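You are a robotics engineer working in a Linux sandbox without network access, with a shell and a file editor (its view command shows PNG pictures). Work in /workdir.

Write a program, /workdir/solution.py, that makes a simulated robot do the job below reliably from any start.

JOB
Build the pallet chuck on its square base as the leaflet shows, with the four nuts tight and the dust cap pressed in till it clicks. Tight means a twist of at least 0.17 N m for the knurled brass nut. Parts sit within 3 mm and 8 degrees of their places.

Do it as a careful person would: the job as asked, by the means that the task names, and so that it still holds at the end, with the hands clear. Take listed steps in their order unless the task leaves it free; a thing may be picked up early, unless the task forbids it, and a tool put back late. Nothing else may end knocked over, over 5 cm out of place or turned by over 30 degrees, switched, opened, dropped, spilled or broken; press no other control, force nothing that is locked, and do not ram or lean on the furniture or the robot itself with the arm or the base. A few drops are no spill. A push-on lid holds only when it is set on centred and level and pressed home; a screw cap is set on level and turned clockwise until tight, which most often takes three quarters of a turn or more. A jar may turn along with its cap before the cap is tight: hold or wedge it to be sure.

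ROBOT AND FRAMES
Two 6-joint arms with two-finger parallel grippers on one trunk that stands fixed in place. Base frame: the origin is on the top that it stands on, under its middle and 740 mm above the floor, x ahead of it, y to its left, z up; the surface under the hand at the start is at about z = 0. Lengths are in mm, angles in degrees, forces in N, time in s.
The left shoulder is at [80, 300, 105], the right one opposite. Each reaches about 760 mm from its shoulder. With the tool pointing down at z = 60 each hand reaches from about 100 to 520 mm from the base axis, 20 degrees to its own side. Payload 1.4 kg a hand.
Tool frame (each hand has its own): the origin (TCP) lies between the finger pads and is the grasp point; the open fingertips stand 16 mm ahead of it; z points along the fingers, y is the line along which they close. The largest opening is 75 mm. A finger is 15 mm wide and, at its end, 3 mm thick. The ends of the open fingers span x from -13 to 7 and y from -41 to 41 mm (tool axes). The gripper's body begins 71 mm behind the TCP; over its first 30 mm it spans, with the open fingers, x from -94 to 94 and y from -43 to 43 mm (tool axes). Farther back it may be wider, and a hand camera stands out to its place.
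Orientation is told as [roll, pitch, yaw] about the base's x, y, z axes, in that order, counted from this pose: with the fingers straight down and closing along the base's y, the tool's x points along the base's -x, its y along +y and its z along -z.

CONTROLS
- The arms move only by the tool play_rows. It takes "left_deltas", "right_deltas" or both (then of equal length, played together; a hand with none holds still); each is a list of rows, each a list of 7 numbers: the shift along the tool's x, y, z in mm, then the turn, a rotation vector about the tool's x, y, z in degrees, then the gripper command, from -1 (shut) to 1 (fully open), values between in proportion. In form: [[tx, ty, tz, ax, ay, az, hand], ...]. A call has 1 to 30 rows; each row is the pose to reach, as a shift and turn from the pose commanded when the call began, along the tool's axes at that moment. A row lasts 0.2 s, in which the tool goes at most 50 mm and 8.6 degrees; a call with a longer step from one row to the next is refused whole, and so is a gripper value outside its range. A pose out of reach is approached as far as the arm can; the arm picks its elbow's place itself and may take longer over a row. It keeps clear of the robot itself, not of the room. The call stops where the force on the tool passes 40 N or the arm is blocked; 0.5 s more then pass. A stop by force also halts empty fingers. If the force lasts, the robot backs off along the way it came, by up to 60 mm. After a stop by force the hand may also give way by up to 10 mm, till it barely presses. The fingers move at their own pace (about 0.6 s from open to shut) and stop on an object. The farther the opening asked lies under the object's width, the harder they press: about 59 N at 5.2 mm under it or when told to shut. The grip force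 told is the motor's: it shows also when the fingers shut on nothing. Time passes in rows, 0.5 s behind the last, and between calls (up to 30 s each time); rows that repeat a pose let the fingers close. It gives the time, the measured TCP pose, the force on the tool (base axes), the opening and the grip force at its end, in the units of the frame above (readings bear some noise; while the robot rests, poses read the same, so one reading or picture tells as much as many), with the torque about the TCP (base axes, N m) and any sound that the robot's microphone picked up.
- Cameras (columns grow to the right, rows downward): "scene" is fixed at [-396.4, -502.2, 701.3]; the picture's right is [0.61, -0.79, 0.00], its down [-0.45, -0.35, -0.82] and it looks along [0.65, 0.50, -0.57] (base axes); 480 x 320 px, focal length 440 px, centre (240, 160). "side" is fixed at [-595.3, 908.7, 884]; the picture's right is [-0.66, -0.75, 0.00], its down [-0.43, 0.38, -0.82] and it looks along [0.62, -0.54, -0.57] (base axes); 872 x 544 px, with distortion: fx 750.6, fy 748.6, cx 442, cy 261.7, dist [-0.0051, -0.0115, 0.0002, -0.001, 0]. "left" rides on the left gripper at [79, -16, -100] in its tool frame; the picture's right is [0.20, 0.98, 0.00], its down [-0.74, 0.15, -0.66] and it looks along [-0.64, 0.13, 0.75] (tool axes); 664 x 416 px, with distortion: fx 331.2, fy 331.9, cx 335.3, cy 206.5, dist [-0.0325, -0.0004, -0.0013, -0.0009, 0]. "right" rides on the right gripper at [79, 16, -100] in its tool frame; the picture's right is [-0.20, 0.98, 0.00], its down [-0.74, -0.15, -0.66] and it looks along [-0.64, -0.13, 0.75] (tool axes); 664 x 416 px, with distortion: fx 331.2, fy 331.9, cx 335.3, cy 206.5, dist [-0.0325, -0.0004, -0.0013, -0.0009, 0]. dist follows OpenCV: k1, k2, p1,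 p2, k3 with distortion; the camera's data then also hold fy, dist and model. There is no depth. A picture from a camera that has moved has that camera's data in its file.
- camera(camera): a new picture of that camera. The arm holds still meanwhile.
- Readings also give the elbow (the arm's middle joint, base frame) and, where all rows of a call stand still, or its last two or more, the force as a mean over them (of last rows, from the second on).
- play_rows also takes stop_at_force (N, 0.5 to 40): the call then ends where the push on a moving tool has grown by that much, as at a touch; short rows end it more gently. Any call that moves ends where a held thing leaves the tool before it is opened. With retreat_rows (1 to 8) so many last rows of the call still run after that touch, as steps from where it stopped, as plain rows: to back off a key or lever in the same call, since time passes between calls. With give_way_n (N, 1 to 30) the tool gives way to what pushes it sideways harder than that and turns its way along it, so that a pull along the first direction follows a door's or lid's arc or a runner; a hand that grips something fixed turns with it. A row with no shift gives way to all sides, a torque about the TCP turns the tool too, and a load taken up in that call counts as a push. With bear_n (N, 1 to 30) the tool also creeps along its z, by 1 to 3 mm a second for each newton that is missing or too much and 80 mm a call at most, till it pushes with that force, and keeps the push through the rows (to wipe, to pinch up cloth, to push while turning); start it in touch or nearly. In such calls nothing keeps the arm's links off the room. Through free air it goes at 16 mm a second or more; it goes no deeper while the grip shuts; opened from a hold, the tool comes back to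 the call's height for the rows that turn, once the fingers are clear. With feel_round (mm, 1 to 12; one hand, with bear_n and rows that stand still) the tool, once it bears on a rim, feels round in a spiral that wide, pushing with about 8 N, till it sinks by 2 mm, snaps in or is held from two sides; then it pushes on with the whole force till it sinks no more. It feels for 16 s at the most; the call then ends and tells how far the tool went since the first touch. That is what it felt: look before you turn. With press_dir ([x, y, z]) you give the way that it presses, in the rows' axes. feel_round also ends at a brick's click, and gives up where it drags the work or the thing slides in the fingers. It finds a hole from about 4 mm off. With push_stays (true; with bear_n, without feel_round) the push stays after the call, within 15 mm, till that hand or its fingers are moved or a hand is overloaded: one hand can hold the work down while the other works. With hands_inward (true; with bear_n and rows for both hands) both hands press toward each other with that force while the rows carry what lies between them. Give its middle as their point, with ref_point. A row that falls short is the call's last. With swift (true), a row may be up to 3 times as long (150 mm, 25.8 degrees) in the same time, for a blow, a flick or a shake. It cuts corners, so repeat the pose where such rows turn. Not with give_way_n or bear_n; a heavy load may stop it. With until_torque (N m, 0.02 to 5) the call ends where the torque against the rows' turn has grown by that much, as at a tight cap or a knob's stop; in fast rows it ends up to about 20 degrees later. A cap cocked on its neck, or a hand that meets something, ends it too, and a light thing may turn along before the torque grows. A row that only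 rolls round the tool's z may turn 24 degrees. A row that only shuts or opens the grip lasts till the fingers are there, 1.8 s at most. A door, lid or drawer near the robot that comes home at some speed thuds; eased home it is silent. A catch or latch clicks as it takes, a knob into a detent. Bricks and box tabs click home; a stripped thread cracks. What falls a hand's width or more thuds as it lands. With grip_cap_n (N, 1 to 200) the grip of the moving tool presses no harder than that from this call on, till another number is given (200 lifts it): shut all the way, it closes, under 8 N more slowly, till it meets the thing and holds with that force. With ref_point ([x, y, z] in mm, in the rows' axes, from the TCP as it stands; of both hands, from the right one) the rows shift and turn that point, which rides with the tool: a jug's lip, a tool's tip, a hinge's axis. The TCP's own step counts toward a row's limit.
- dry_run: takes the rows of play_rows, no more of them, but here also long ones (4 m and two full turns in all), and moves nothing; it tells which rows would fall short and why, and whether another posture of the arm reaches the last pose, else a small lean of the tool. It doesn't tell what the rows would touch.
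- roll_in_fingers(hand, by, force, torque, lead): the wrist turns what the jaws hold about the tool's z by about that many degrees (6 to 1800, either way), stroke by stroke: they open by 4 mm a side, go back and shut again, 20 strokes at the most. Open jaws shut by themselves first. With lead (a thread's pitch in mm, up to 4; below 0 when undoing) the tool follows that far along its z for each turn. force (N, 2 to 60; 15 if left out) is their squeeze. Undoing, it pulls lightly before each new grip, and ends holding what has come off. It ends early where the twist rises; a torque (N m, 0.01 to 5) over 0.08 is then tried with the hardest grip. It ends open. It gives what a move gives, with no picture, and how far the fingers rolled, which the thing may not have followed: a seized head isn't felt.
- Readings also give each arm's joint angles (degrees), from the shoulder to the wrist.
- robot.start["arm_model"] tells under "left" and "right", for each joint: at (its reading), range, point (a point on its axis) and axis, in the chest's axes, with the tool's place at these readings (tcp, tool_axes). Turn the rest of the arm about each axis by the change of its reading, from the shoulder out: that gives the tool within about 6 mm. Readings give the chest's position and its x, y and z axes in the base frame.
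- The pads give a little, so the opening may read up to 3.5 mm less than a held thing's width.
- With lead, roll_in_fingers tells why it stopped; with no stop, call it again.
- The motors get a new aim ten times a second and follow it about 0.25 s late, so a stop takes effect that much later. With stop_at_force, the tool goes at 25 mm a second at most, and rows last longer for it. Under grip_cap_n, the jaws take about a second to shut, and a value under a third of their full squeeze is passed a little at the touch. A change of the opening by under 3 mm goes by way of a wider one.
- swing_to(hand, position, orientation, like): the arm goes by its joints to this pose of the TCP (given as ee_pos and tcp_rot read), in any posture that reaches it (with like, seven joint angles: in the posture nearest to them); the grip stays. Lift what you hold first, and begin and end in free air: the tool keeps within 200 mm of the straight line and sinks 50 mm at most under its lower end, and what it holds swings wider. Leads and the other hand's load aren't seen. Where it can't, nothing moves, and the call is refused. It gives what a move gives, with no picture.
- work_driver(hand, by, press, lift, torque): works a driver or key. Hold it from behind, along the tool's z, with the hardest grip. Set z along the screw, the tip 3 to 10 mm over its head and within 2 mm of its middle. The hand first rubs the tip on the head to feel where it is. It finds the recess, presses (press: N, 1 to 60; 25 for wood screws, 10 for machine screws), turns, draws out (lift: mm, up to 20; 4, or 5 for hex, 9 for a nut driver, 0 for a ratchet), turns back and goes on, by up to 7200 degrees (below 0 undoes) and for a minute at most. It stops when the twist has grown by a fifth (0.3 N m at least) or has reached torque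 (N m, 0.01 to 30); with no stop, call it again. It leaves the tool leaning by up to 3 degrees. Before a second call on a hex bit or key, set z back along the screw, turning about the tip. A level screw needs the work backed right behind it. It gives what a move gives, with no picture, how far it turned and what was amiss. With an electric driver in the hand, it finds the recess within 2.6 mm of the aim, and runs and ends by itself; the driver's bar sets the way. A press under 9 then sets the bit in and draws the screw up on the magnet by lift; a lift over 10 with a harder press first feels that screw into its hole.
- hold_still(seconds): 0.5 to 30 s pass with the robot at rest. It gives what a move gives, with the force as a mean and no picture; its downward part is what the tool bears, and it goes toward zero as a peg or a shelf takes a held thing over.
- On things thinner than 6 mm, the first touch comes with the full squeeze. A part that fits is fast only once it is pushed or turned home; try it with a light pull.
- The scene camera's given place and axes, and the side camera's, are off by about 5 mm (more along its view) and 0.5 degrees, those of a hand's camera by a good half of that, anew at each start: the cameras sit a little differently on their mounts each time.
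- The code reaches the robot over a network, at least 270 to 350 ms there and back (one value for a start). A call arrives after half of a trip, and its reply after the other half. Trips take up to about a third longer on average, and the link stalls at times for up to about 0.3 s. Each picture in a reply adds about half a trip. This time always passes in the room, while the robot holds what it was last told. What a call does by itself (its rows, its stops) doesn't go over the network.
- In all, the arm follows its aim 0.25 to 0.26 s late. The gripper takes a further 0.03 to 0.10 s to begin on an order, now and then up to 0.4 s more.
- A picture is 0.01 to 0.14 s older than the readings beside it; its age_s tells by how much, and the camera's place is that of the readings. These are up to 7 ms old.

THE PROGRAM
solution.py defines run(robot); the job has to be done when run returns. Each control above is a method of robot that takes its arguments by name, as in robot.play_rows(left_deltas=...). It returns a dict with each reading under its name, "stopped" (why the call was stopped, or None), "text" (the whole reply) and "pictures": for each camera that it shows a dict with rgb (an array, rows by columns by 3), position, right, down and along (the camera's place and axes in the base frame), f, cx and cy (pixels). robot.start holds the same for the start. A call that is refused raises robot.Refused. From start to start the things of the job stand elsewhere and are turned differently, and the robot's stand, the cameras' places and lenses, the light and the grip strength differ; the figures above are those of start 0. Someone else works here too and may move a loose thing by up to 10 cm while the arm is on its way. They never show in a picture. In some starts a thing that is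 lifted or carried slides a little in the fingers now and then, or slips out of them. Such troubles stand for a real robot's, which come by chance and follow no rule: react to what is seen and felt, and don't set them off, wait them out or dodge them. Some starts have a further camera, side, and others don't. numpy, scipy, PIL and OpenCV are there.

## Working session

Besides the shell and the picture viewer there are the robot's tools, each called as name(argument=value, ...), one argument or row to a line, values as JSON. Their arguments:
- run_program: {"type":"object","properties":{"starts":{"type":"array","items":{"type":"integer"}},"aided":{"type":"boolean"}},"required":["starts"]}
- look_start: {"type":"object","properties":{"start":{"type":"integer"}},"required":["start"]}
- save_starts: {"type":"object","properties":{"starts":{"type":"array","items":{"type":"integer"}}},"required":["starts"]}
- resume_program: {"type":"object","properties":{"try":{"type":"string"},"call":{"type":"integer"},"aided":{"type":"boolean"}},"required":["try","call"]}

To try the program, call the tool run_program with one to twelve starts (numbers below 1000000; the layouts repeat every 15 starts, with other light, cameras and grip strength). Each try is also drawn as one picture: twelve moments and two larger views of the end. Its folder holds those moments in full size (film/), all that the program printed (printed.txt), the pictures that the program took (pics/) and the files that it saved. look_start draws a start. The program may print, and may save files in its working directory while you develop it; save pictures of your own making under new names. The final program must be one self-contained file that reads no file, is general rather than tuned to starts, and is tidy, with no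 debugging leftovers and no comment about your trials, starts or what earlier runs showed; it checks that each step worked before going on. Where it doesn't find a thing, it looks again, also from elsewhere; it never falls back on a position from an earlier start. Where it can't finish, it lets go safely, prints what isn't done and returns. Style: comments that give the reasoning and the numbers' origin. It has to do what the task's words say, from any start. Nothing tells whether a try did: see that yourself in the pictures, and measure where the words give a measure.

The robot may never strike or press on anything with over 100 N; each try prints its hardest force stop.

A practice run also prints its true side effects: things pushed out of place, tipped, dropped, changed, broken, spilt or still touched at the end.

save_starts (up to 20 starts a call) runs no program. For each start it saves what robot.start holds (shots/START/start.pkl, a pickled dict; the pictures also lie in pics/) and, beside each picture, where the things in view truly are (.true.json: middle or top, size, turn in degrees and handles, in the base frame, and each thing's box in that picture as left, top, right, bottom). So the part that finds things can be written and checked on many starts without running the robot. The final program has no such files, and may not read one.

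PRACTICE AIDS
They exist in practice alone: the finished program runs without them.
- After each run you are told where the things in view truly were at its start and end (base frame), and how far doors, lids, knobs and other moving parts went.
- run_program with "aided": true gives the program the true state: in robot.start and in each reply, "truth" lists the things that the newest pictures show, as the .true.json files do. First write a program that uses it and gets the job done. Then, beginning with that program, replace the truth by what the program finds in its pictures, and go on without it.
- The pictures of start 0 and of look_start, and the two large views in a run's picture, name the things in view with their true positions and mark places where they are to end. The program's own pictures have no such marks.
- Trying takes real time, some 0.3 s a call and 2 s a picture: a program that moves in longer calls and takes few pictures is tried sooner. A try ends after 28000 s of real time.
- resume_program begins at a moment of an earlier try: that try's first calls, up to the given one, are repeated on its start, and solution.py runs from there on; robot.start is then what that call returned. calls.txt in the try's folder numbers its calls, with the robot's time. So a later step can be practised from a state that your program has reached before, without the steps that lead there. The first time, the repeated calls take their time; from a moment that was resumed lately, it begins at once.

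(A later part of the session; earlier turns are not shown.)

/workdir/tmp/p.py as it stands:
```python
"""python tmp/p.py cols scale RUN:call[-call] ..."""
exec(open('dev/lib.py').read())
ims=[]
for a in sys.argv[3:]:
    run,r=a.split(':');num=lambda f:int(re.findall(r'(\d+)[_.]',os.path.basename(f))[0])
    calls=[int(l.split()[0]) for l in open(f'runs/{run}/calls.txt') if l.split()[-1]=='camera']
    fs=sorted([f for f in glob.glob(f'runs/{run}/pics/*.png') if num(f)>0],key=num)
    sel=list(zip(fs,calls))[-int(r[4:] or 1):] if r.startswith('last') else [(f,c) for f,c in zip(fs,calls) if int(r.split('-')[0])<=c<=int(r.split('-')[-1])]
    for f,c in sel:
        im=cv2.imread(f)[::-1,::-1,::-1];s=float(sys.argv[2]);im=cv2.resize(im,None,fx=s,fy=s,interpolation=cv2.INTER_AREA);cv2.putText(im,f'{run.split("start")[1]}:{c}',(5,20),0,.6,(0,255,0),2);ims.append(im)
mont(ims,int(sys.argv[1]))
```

View /workdir/tmp/m.png

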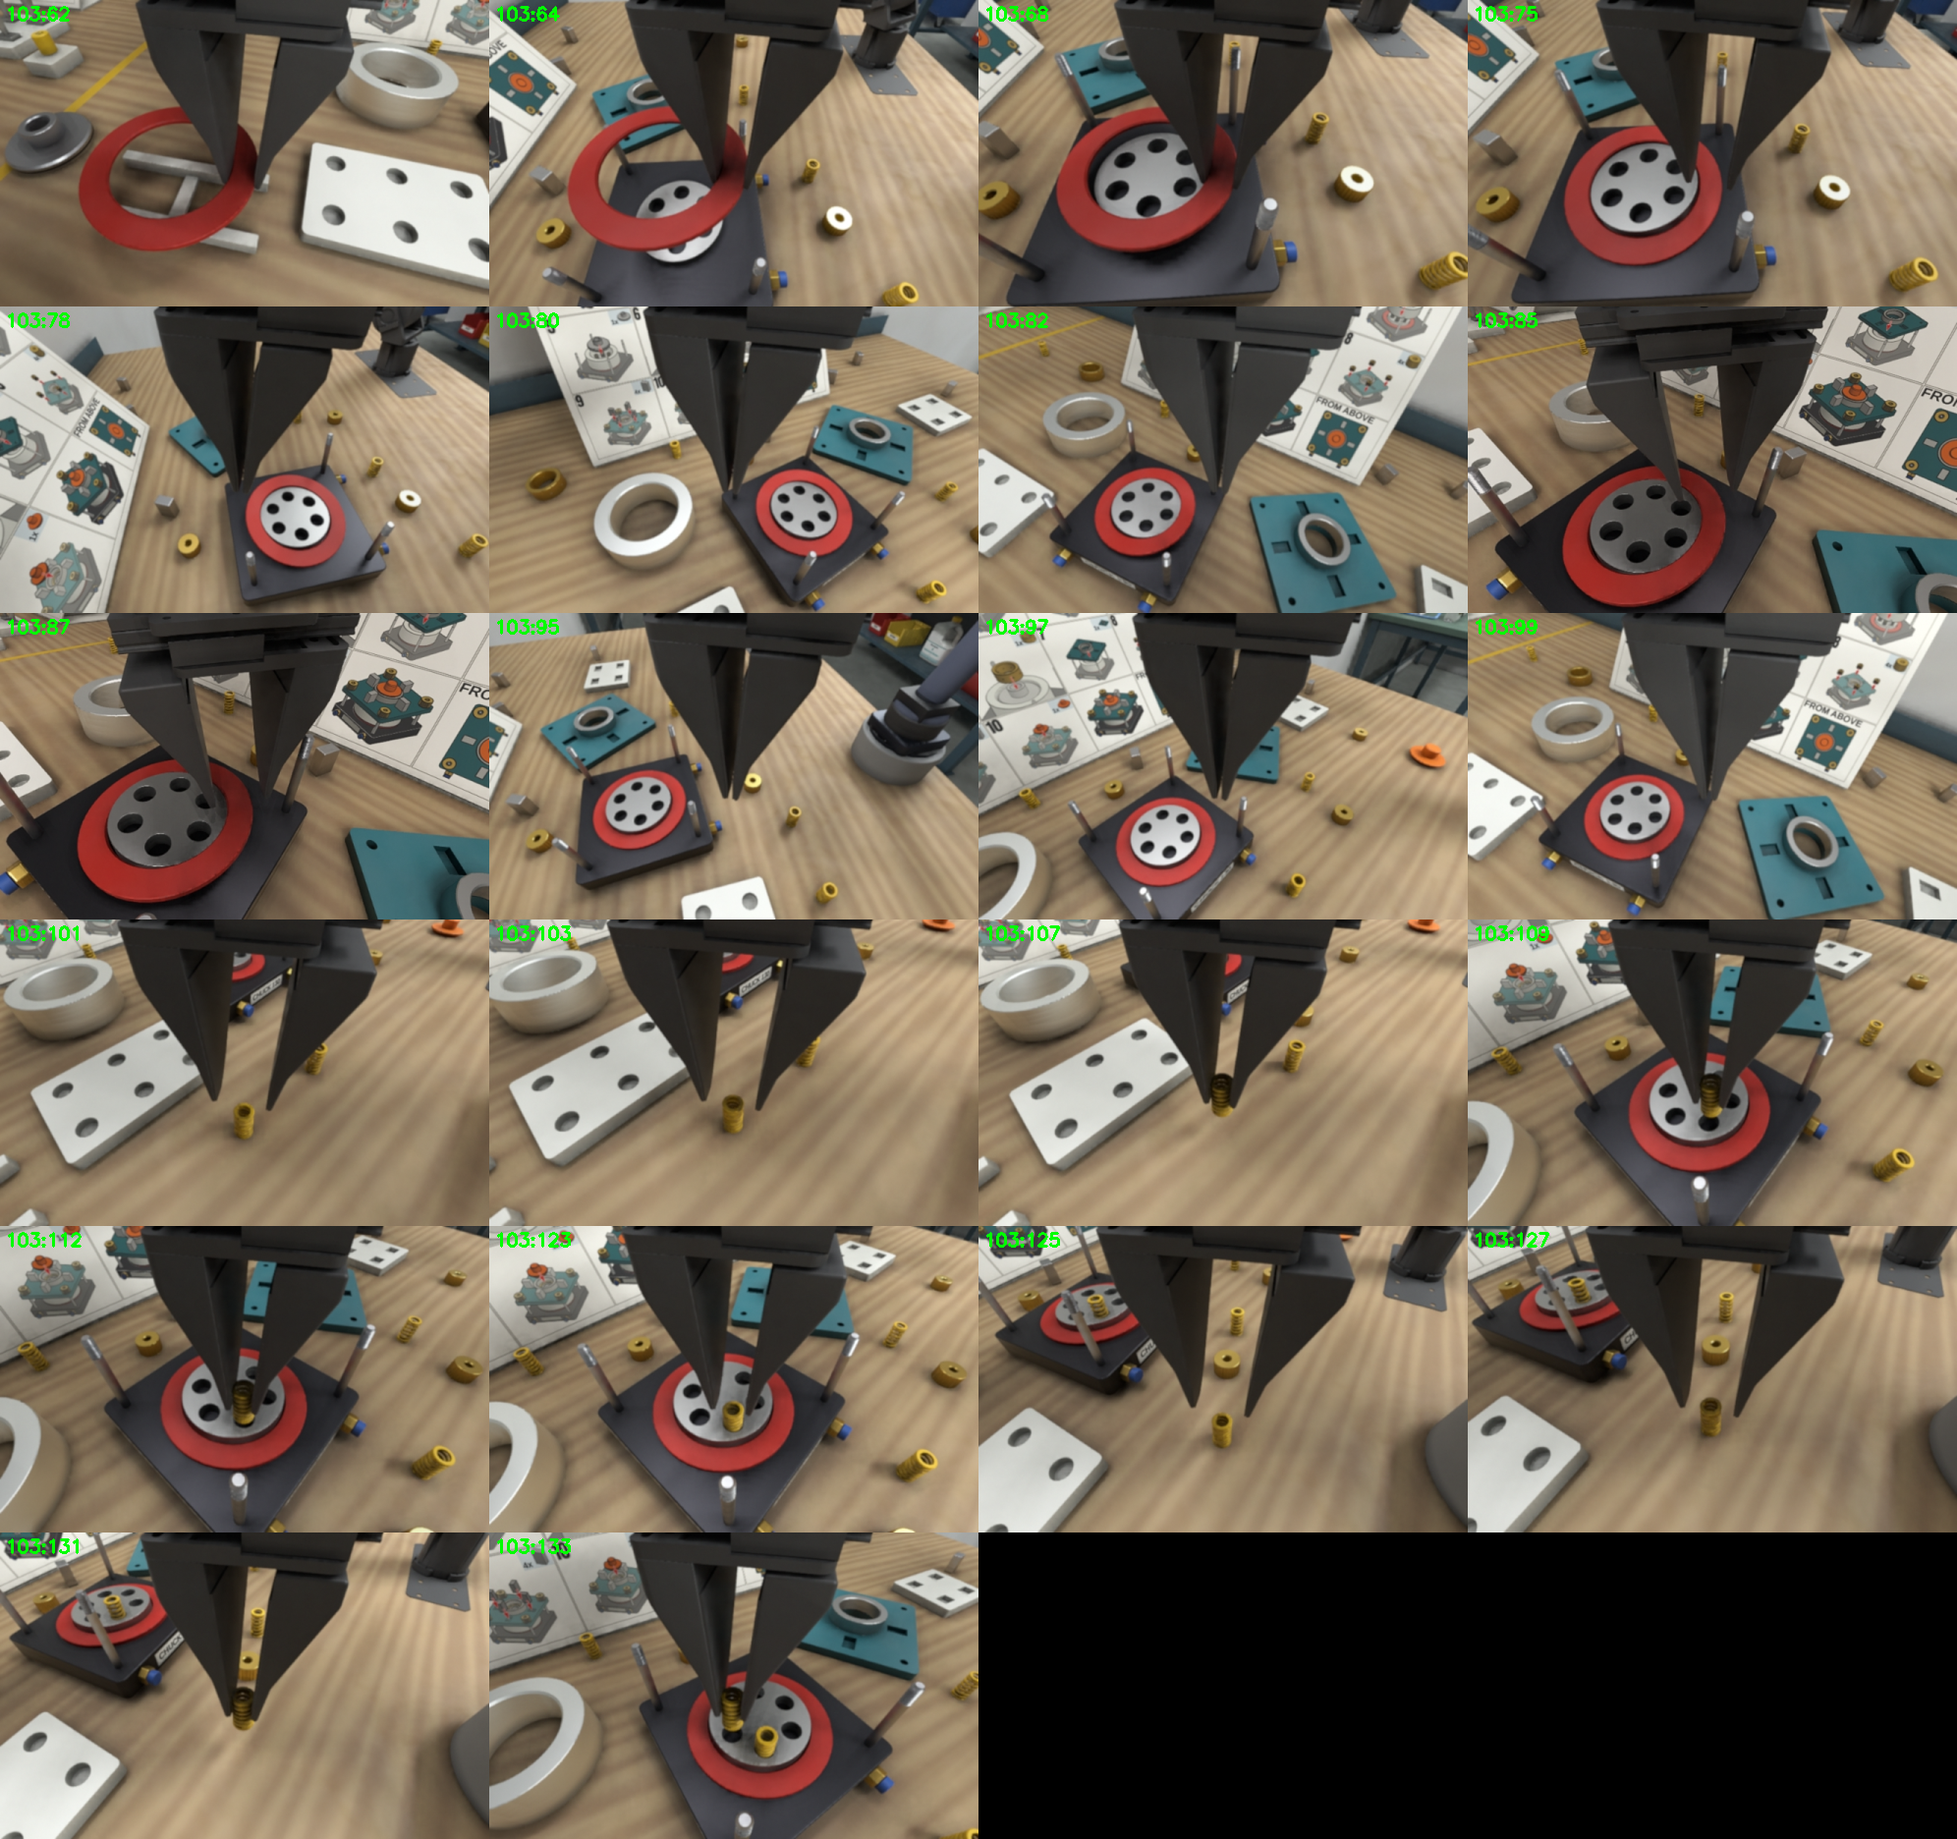

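```bash
cd /workdir && export OMP_NUM_THREADS=1 OPENBLAS_NUM_THREADS=1 && cat > tmp/gaps.py <<'EOF'
import sys
for r in sys.argv[1:]:
    L=[l.split() for l in open(f'runs/{r}/calls.txt')];L=[(int(w[0]),float(w[1]),w[3]) for w in L if w[0].isdigit()]
    cams=[c for c,t,k in L if k=='camera']
    hunts=[c for a,b,c in zip(cams,cams[1:],cams[2:]) if c-a==4 and a>60]
    print(r,'triples',hunts,'other',[(c,k) for c,t,k in L if k not in('camera','play_rows')],'gaps',[(b[0],round(b[1]-a[1])) for a,b in zip(L,L[1:]) if b[1]-a[1]>9])
EOF
python tmp/gaps.py 026_start107 026_start106 026_start111 026_start108 026_start104
```

```text
026_start107 triples [88, 120, 128, 140, 175, 185, 198, 288, 313, 322, 347, 349, 362, 364, 400, 425, 455, 864, 872, 913, 944, 978] other [] gaps [(38, 12), (55, 33), (348, 21), (468, 12)]
026_start106 triples [84, 114, 140, 166, 197, 282, 310, 353, 355, 357, 367, 369, 409, 466, 493, 791, 799, 821, 887] other [(347, 'swing_to')] gaps [(38, 10), (55, 33), (279, 10), (354, 22), (834, 10), (888, 14)]
026_start111 triples [78, 86, 102, 126, 134, 149, 158, 174, 183, 199, 223, 258, 272, 305, 313, 337, 345, 367, 382, 390, 402, 779, 797, 834, 950] other [] gaps [(38, 12), (55, 35), (244, 11), (844, 11)]
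026_start108 triples [73, 75, 77, 147, 191, 216, 276, 307, 316, 335, 374, 376, 398, 406, 419, 440, 448, 460, 810, 828, 836, 850, 871, 873, 875, 949, 967] other [(67, 'swing_to'), (558, 'swing_to'), (865, 'swing_to')] gaps [(38, 10), (55, 34), (74, 17), (105, 10)]
026_start104 triples [110, 119, 148, 224, 235, 319, 328, 357, 389, 400, 409, 433, 450, 931, 964, 1007] other [] gaps [(38, 13), (55, 33), (961, 11)]
```

```bash
cd /workdir && export OMP_NUM_THREADS=1 OPENBLAS_NUM_THREADS=1 && python tmp/p.py 5 0.6 026_start107:338-480; sed -n '340,372p;455,475p' runs/026_start107/calls.txt | awk '{printf "%s:%s:%s ",$1,$2,substr($4,1,1)}'
```

```text
340:604.9:c 341:607.0:p 342:609.2:p 343:609.6:c 344:612.5:p 345:612.9:c 346:616.0:p 347:616.4:c 348:637.5:p 349:637.8:c 350:639.5:p 351:640.8:p 352:641.1:c 353:642.9:p 354:644.2:p 355:645.5:p 356:647.3:p 357:649.5:p 358:649.9:c 359:655.2:p 360:655.6:c 361:658.5:p 362:658.9:c 363:660.6:p 364:660.9:c 365:662.7:p 366:664.0:p 367:665.5:p 368:667.0:p 369:674.0:p 370:675.5:p 371:677.0:p 372:678.3:p 455:816.5:c 456:818.2:p 457:819.5:p 458:820.7:p 459:822.0:p 460:823.2:p 461:824.8:p 462:826.2:p 463:827.7:p 464:828.7:p 465:830.3:p 466:832.1:p 467:832.4:c 468:844.9:p 469:849.8:p 470:850.1:c 471:851.9:p 472:852.2:c 473:853.9:p 474:855.7:p 475:858.0:p 
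```

View /workdir/tmp/m.png

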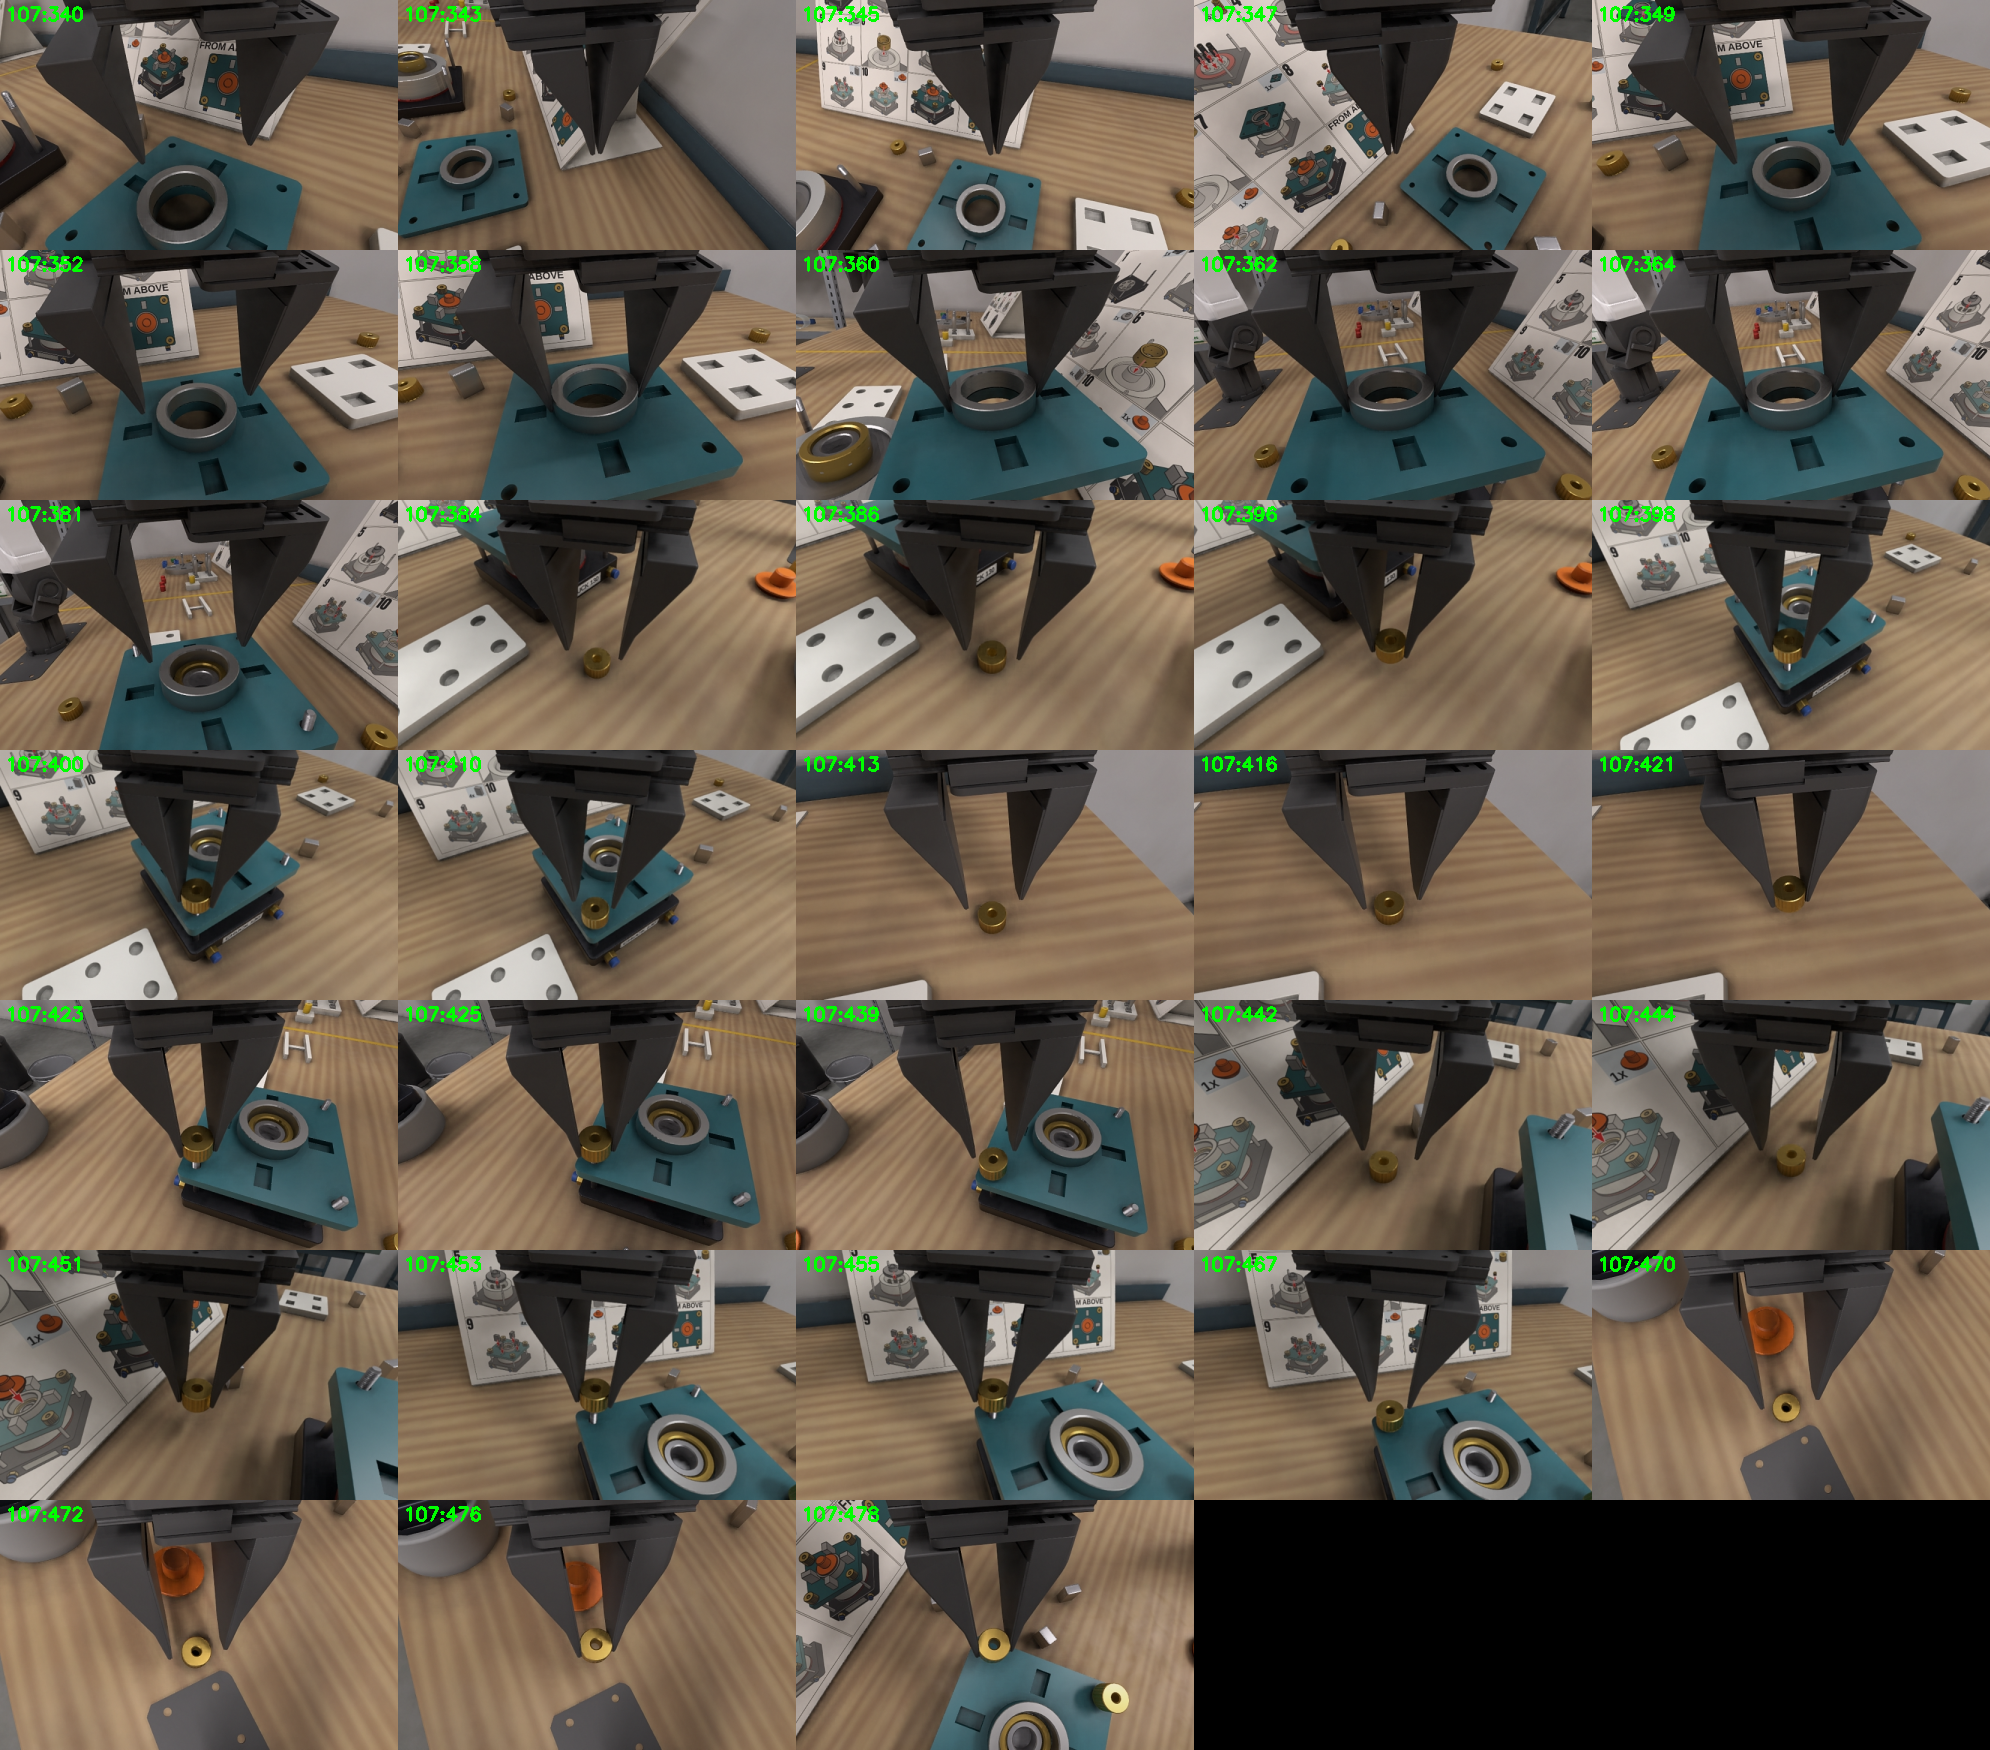

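```bash
cd /workdir && export OMP_NUM_THREADS=1 OPENBLAS_NUM_THREADS=1 && python tmp/p.py 6 0.5 026_start107:815-975; sed -n '920,945p' runs/026_start107/calls.txt | awk '{printf "%s:%s:%s ",$1,$2,substr($4,1,1)}'; grep -h "no clear way" runs/02[0-5]*/log.txt | cut -c1-120; grep -l "no clear way" runs/02[0-5]*/log.txt; cat dev/mock.py | cut -c1-200 | head -70
```

```text
920:1659.0:c 921:1660.7:p 922:1662.0:p 923:1662.4:c 924:1664.1:p 925:1665.4:p 926:1666.7:p 927:1668.0:p 928:1669.3:p 929:1670.6:p 930:1671.9:p 931:1673.3:p 932:1674.8:p 933:1681.7:p 934:1683.2:p 935:1690.2:p 936:1691.5:p 937:1692.6:p 938:1694.2:p 939:1695.8:p 940:1696.2:c 941:1700.9:p 942:1701.2:c 943:1702.9:p 944:1703.3:c 945:1705.0:p 458 SKIP the right arm has no clear way [-35.4 26.8 -29.1 -3.2 -0.1 -56.9]
458 SKIP the right arm has no clear way [-29.8 29.2 -33.5 -4.3 -0.7 -2.4]
458 SKIP the right arm has no clear way [-16.9 19.1 -17.3 -7.2 0.3 -95.4]
462 SKIP the right arm has no clear way [-58.5 8.1 -4.7 -5.1 1. -56.6]
181 TROUBLE the right arm has no clear way [-52.9 -4.4 8.3 -5.6 -2.3 -4.1]
182 TROUBLE the right arm has no clear way [-52.6 -8.9 6.1 -4.8 -2.5 -4.4]
runs/025_start92/log.txt
runs/025_start95/log.txt
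runs/025_start96/log.txt
"""Offline run of the job's logic with perfect vision and following."""
exec(open('/workdir/dev/lib.py').read())
cv2.setNumThreads(1)
S=[int(x) for x in sys.argv[1:]] or [0,2,5,6,7,8,9,10,11,12,13,14]
def trace(*a): pass
def offset(*a): return ''
class V:
    def __init__(s,arm): s.shot=type('S',(),dict(arm=arm))
    def tinted(s,k): return s
    def unblocked(s): return s
    def fit(s,shape,p,*a,**k): return Fit(p,.8,.8,None)
    def search(s,shape,ps,*a,**k): return Fit(ps[len(ps)//2] if len(ps)>5 else ps[0],.8,.8,None)
def one(s):
    global say
    out=[]
    def say(*a):
        if a[0]=='PLAN': out.append(f'{a[1][-4:]}:{a[5][0]}{a[2]:.0f}'+('' if a[4] else f'(RELAY {a[3]:.0f})')+(f'/{a[7]:.0f}' if a[7]>1 else '')+(f'@{a[6].round()}' if a[2]>20 else ''))
        if a[0]=='STROKE': out.append(f'S{a[1][0]}{a[2]}')
        if a[0] in('TROUBLE','SKIP'): out.append(f'!!{a[1]}')
    b=pickle.load(open(f'/workdir/tmp/bench{s}.pkl','rb'));job=Job.__new__(Job);job.__dict__=b.__dict__
    job.__dict__.update(active=job.arms[0],trail=[],shunned=[],troubles=0,friction={a:[] for a in job.arms},survey=lambda:None,sounds=[],finds=[],stance=np.eye(4),goal=None)
    h=(job.clutter==0).sum(2);cells=job.CORNER+6*np.moveaxis(np.indices((170,280,1))[...,0],0,-1)
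    for a in job.arms: h*=(abs(cells-a.linkage.foot)[...,:2]>[48,112]).any(2)
    job.clutter=job.distances(6.*h,6*np.arange(50))
    for t in job.loose+[job.base]: t.kind=[k for k in KINDS if k.name==t.kind.name][0]
    class R:
        time=0;n=0;width=0
        class Refused(Exception): pass
        def play_rows(r,grip_cap_n,swift,**k):
            (h,rows),=k.items();h=h[:-7];r.n+=1;prev=np.eye(4)
            for row in rows:
                d=between(prev,step(row[:6]));prev=step(row[:6])
                assert norm(d[:3])<=(150 if swift else 50) and norm(d[3:])<=(25.8 if swift else 8.6) and -1<=row[6]<=1,d
            r.time+=.2*len(rows)+.85;T=cmd[h]=cmd[h]@prev;w=(rows[-1][6]+1)*37.5
            nut=getattr(r,'nut',None)
            return {h+'_ee_pos':T[:3,3],h+'_tcp_rot':Rotation.from_matrix((T@DOWN)[:3,:3]).as_euler('xyz',degrees=True),h+'_gripper_width':w or r.width,'stopped':None,
                'text':'heard: snap' if job.fitted and job.fitted[-1].kind is CAP and T[2,3]<95 else '',h+'_wrist_force':[0,0,0],h+'_moment':[0,0,.5 if nut and nut.pose[2,3]<70.6 else .03]}
    r=R();cmd={}
    for a in job.arms:
        a.robot=r;a.sounds=job.sounds;a.caution=0;a.aim=a.q=a.perch(35*a.side,190,0);cmd[a.name]=a.linkage.forward(a.aim);a.look=lambda a=a:V(a)
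    pick=job.pick
    def p(step,plan): r.width=plan.width-1;pick(step,plan)
    def see_nut(arm,nut): r.nut=nut;nut.pose=upright(nut.pose,max(70.55,nut.pose[2,3]))
    job.pick=p;job.see_nut=see_nut;job.sweep=lambda *a:[];t0=time.time()
    u=job.build();job.stand_clear()
    print(s,job.base.pose[:2,3].round(),u,r.n,'calls',round(r.time),'s; cpu',round(time.time()-t0),' '.join(out),'\n',flush=True)
if __name__=='__main__':
    from multiprocessing import Pool
    Pool(2).map(one,S,1)
```

View /workdir/tmp/m.png

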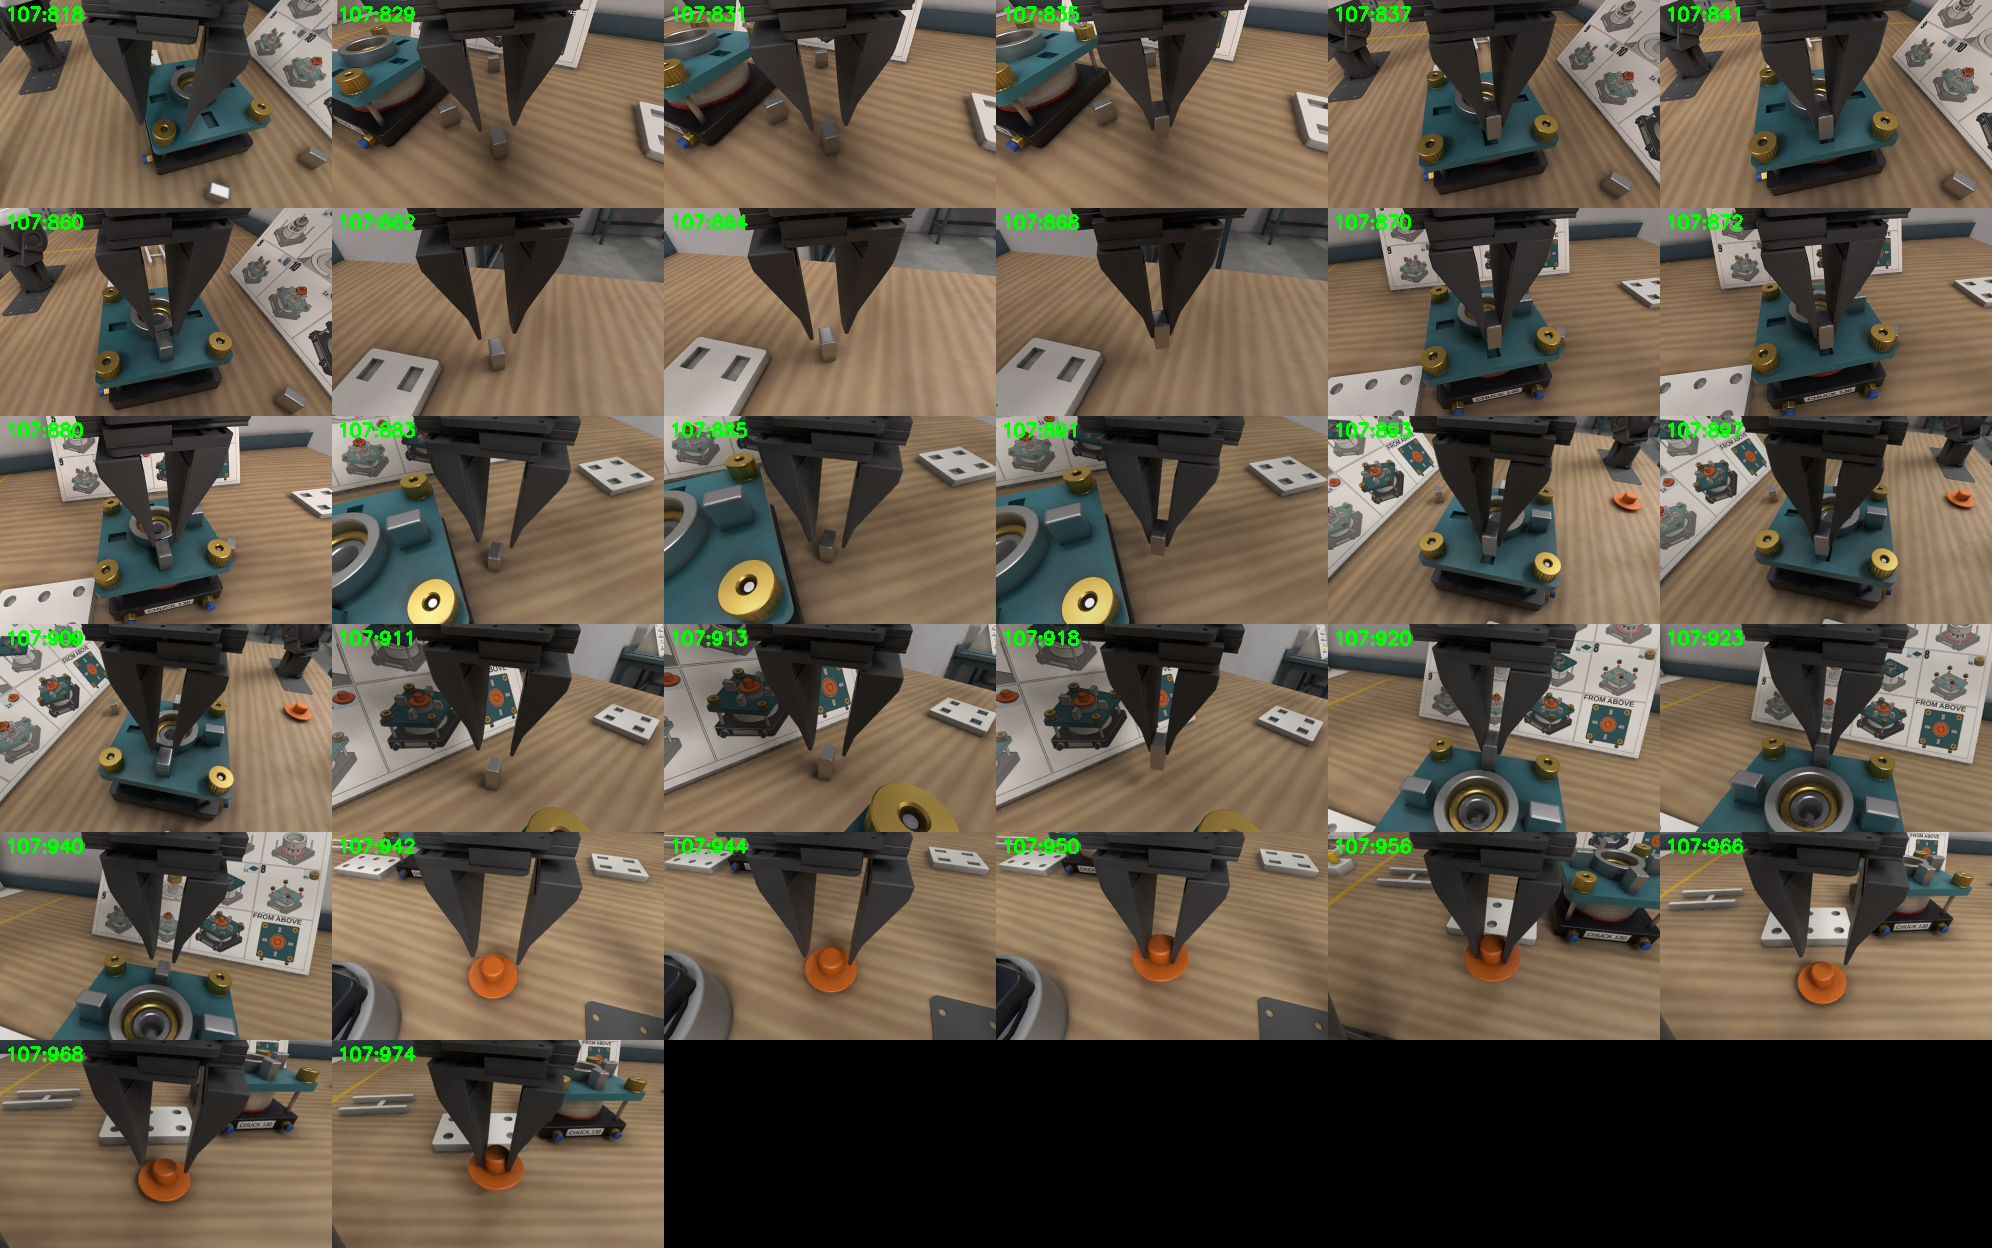

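```bash
cd /workdir && export OMP_NUM_THREADS=1 OPENBLAS_NUM_THREADS=1 && python tmp/p.py 6 0.5 026_start106:855-900 026_start111:420-520; ls -t dev/*.py | head -8; cat $(ls -t dev/exp*.py tmp/exp*.py 2>/dev/null | head -1)
```

```text
dev/tail.py
dev/x_drop.py
dev/x_big.py
dev/mock.py
dev/lib.py
dev/replay.py
dev/hunt.py
dev/stat.py
```

View /workdir/tmp/m.png

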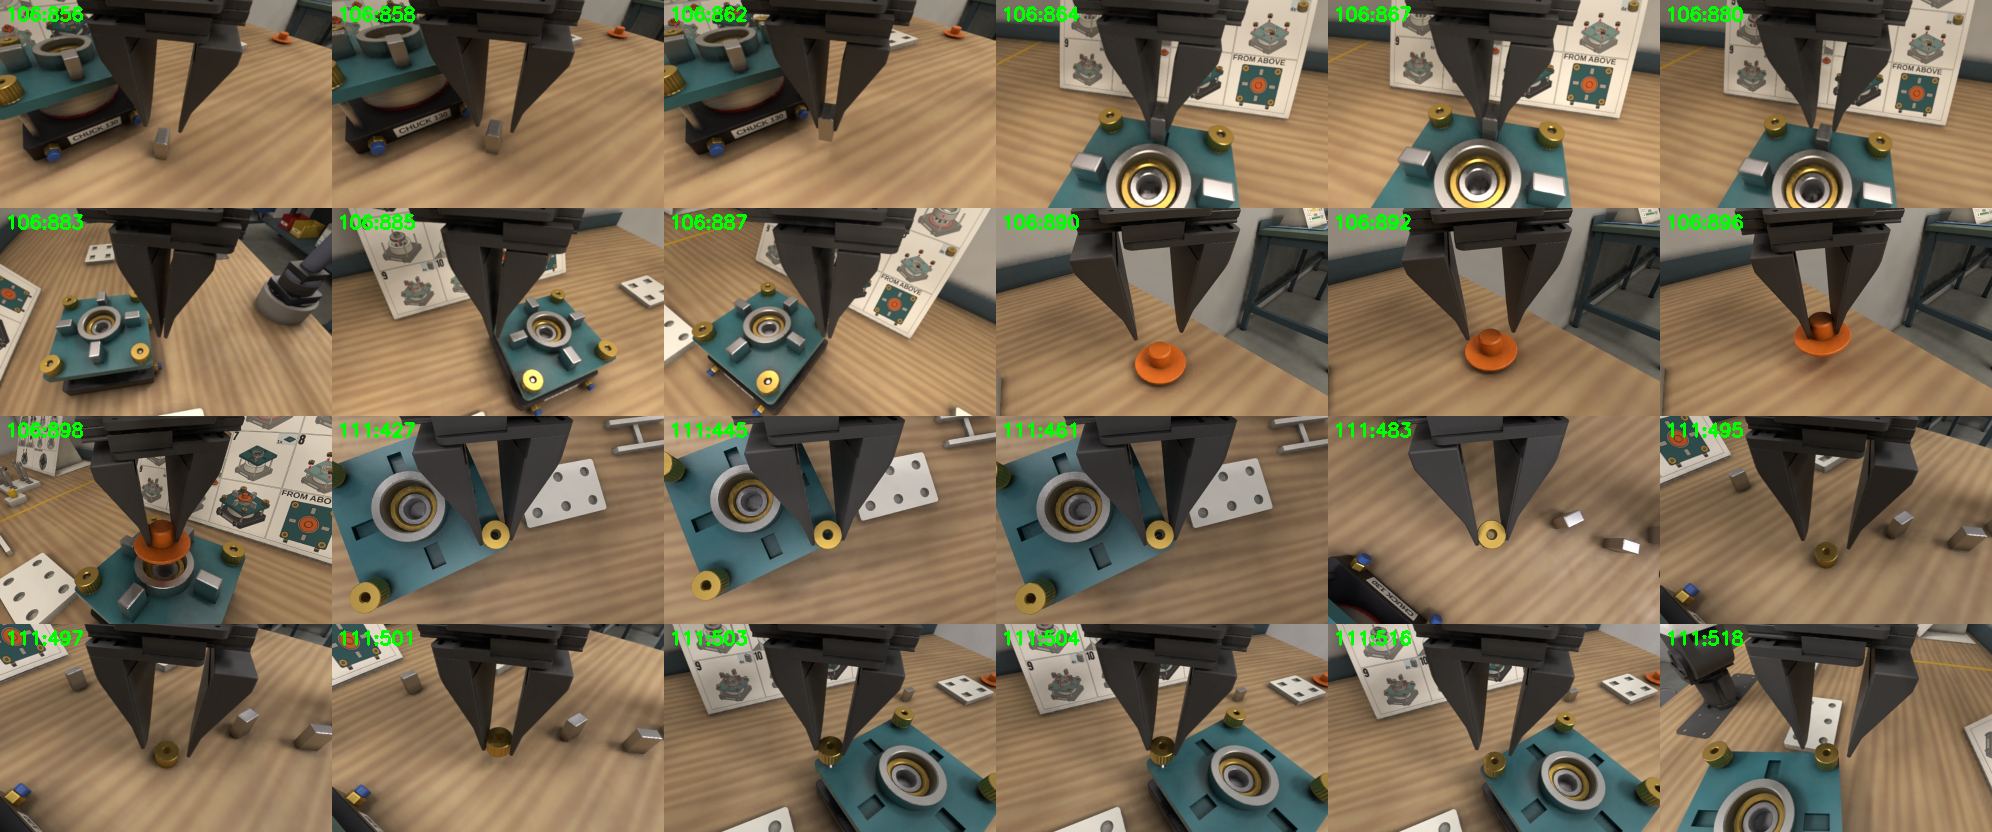

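```bash
cd /workdir && cat dev/x_drop.py; echo ------; cat dev/x_big.py; echo; grep -h -B1 "left the tool" runs/01[4-9]*/log.txt runs/02[0-5]*/log.txt | grep -c TROUBLE; for f in $(grep -l "left the tool" runs/*/log.txt); do awk -v f=$f '/PLAN/{k=$3} /TROUBLE.*left the tool/{printf "%s:%s ", substr(f,6,13), k}' $f; done; echo; grep -h "END real" runs/025*/log.txt | tr '\n' ' '; free -m | head -2
```

```text
def experiment(job):
    rng = np.random.default_rng(int(abs(job.arms[0].robot.start['left_ee_pos'][2]) * 1000 + abs(job.arms[0].robot.start['right_ee_pos'][1]) * 10))
    proxy = job.arms[0].robot; plain = proxy.play_rows; armed = []; count = [0]
    def play_rows(**kw):
        key = [k for k in kw if 'deltas' in k][0]; rows = kw[key]
        if not armed or len(rows) < 7: return plain(**kw)
        arm = armed.pop()
        if not arm.held: return plain(**kw)
        k = int(rng.integers(1, min(len(rows) - 1, 26)))
        kw[key] = rows[:k] + [r[:6] + [min(1., (arm.opening + 16) / 37.5 - 1)] for r in (rows + rows[-1:] * 4)[k:k + 4]]
        rep = dict(plain(**kw)); rep['stopped'] = 'TEST DROP'; count[0] += 1
        say('DROPPED', arm.held.kind.name, 'at row', k, 'of', len(rows), np.array(rep[arm.name + '_ee_pos'])); return rep
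    proxy.play_rows = play_rows
    pick = Handler.pick
    def pick2(self, step, plan):
        armed.clear(); pick(self, step, plan)
        if rng.random() < .1 and count[0] < 3: armed.append(plan.arm)
    Handler.pick = pick2
    undone = job.build()
    job.troubles = 0
    job.persist(job.stand_clear)
    print('UNDONE', undone)
------

def experiment(job):
    if job.base is not None:
        arm = job.arms[1]; arm.note(arm.robot.start); arm.aim = arm.q; arm.in_step = False; arm.asked = 26; arm.force = 200
        job.loose = [t for t in job.loose if t.kind is not NUT]; seat = job.free_seats(NUTS)[0]
        say('CONFIRM', job.confirm(NUT, seat, arm.look()))
        job.tighten_nuts(); job.stand_clear(); return
    job.survey(); checkpoint(job)
    rng = np.random.default_rng(int(abs(job.base.pose[0, 3]) * 100))
    proxy = job.arms[0].robot; plain = proxy.play_rows; armed = []
    def play_rows(**kw):
        key = [k for k in kw if 'deltas' in k][0]; rows = kw[key]
        if not armed or len(rows) < 7: return plain(**kw)
        arm = armed.pop(); k = min(len(rows) - 4, int(rng.integers(4, 8)))
        kw[key] = rows[:k] + [r[:6] + [min(1., (arm.opening + 16) / 37.5 - 1)] for r in rows[k:k + 4]]
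        rep = dict(plain(**kw)); rep['stopped'] = 'TEST DROP'; say('DROPPED at row', k, 'of', len(rows), np.array(rep[arm.name + '_ee_pos'])); return rep
    proxy.play_rows = play_rows
    far = [t for t in job.loose if t.kind is KEY and t.pose[0, 3] > 580]
    if far:
        try: job.relay(STEPS[7], job.route(STEPS[7], far, STEPS[7].seats, True)[0])
        except Trouble as e: say('TROUBLE far key', e); job.recover()
    order = [STEPS[i] for i in (0, 2, 3, 4, 5, 8)]
    for i in rng.permutation(6)[:5 - 2 * bool(far)]:
        step = order[i]; kind = step.kind
        def drop():
            while job.trail and job.missing(kind): job.look_round(step, job.trail.pop(0))
            if job.missing(kind): raise Hopeless('not found')
            plan, final = job.route(step, job.standing(step), step.seats, True)
            job.pick(step, plan); armed[:] = [plan.arm]
            try: job.approach(step, plan.arm, plan.seat) if final else job.set_down(plan.arm, plan.seat)
            except Trouble as e: say('AS PLANNED', e)
            armed.clear(); job.recover()
        def fix():
            while job.trail and job.missing(kind): job.look_round(step, job.trail.pop(0))
            if job.missing(kind): raise Hopeless('not found')
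            if not job.free_seats(step): return
            things = job.standing(step)
            plan = job.plan(step, things, job.free_spots(kind, things[0].pose[:3, 3] * .5 + [120, 0, 0], things[0]), 30)
            say('PLAN2', kind.name, plan.cost)
            if plan.cost > 150: raise Hopeless('no plan')
            t = job.relay(step, plan); say('RESULT', kind.name, t.pose[:3, 3])
        job.TRIES = 3
        try: job.persist(drop); job.persist(fix)
        except Trouble as e:
            say('GAVE UP', kind.name, e); print('GAVE UP', kind.name, e)
            try: job.recover()
            except Trouble: pass
    job.stand_clear()

34
017_start36/l:seal 017_start38/l:nut 017_start39/l:cover 017_start42/l:piston 017_start42/l:key 017_start43/l:piston 020_start45/l:nut 020_start46/l:nut 020_start46/l:nut 020_start46/l:nut 020_start46/l:nut 020_start47/l:nut 020_start47/l:nut 020_start48/l:nut 020_start49/l:nut 020_start51/l:nut 020_start53/l:nut 020_start54/l:nut 020_start57/l:nut 020_start59/l:nut 022_start61/l:piston 022_start65/l:seal 023_start76/l:key 023_start77/l:nut 023_start77/l:key 023_start80/l:nut 023_start83/l:spring 023_start83/l:nut 023_start83/l:nut 023_start88/l:nut 025_start91/l:nut 025_start97/l:key 
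1105 END real 4685 sim 1880 445 END real 1762 sim 894 1031 END real 4601 sim 1679 1125 END real 4499 sim 1990 496 END real 1935 sim 1226 844 END real 3296 sim 1622 456 END real 1626 sim 874 503 END real 1770 sim 1111 952 END real 3535 sim 1725 1100 END real 4370 sim 1917 940 END real 3547 sim 1721 1330 END real 4865 sim 2298                total        used        free      shared  buff/cache   available
Mem:            3984         450        2716          13        1102        3534
```

```bash
cd /workdir && export OMP_NUM_THREADS=1 OPENBLAS_NUM_THREADS=1 && grep -B9 -A6 "181 TROUBLE the right arm has no clear" runs/025_start96/log.txt | grep -v spot | cut -c1-150; echo; grep -B6 -A5 "458 SKIP the right arm has no clear way .-35" runs/025_start9[25]/log.txt -h | grep -v spot | cut -c1-150; grep -B4 -A2 "462 SKIP" runs/025_start9[25]/log.txt -h | grep -v spot | cut -c1-150; grep -h "PLAN dust" runs/023_start77/log.txt; grep -h CHECKPOINT runs/023_start77/log.txt | tail -3 | cut -c1-30
```

```text
180 hunt
180 hunt
180 hunt
180 FOUND spring [245.6 58.8 37.6] 90.49
180 RIGHT 13.72 right 43.00 9.22 12.00 [ 174.9 -115.6 1. ]
181 TROUBLE the right arm has no clear way [-52.9 -4.4 8.3 -5.6 -2.3 -4.1]
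182 RIGHT 20.93 right 43.00 9.22 12.00 [ 174.9 -115.6 1. ]
182 TROUBLE the right arm has no clear way [-52.6 -8.9 6.1 -4.8 -2.5 -4.4]
183 RIGHT 20.99 left 43.00 9.35 12.00 [342.3 268.2 1. ]
186 pick 0.38 0.95 [ 0.3 -0.2 0.6 -0.4 -0. -0. ]
188 pick 0.43 0.84 [-0.2 0.4 1. 0.2 -0. 0. ]
194 grip [-1.3 -2.7 -0.4 0.5 -0.4 -0.5] lag[-0.6 -7.3 7. ] F[-1. -1. 2.] w11.2

435 hunt
435 hunt
435 hunt
458 SKIP the right arm has no clear way [-35.4 26.8 -29.1 -3.2 -0.1 -56.9]
458 SKIP the right arm has no clear way [-29.8 29.2 -33.5 -4.3 -0.7 -2.4]
458 SKIP the right arm has no clear way [-16.9 19.1 -17.3 -7.2 0.3 -95.4]
441 hunt
441 hunt
441 hunt
462 SKIP the right arm has no clear way [-58.5 8.1 -4.7 -5.1 1. -56.6]
970 PLAN dust cap 3.21 3.21 True right [ 91.7 -109.7] 16.00 22
970 CHECKPOINT real 2644 sim 1
997 CHECKPOINT real 2687 sim 1
1009 CHECKPOINT real 2713 sim 
```

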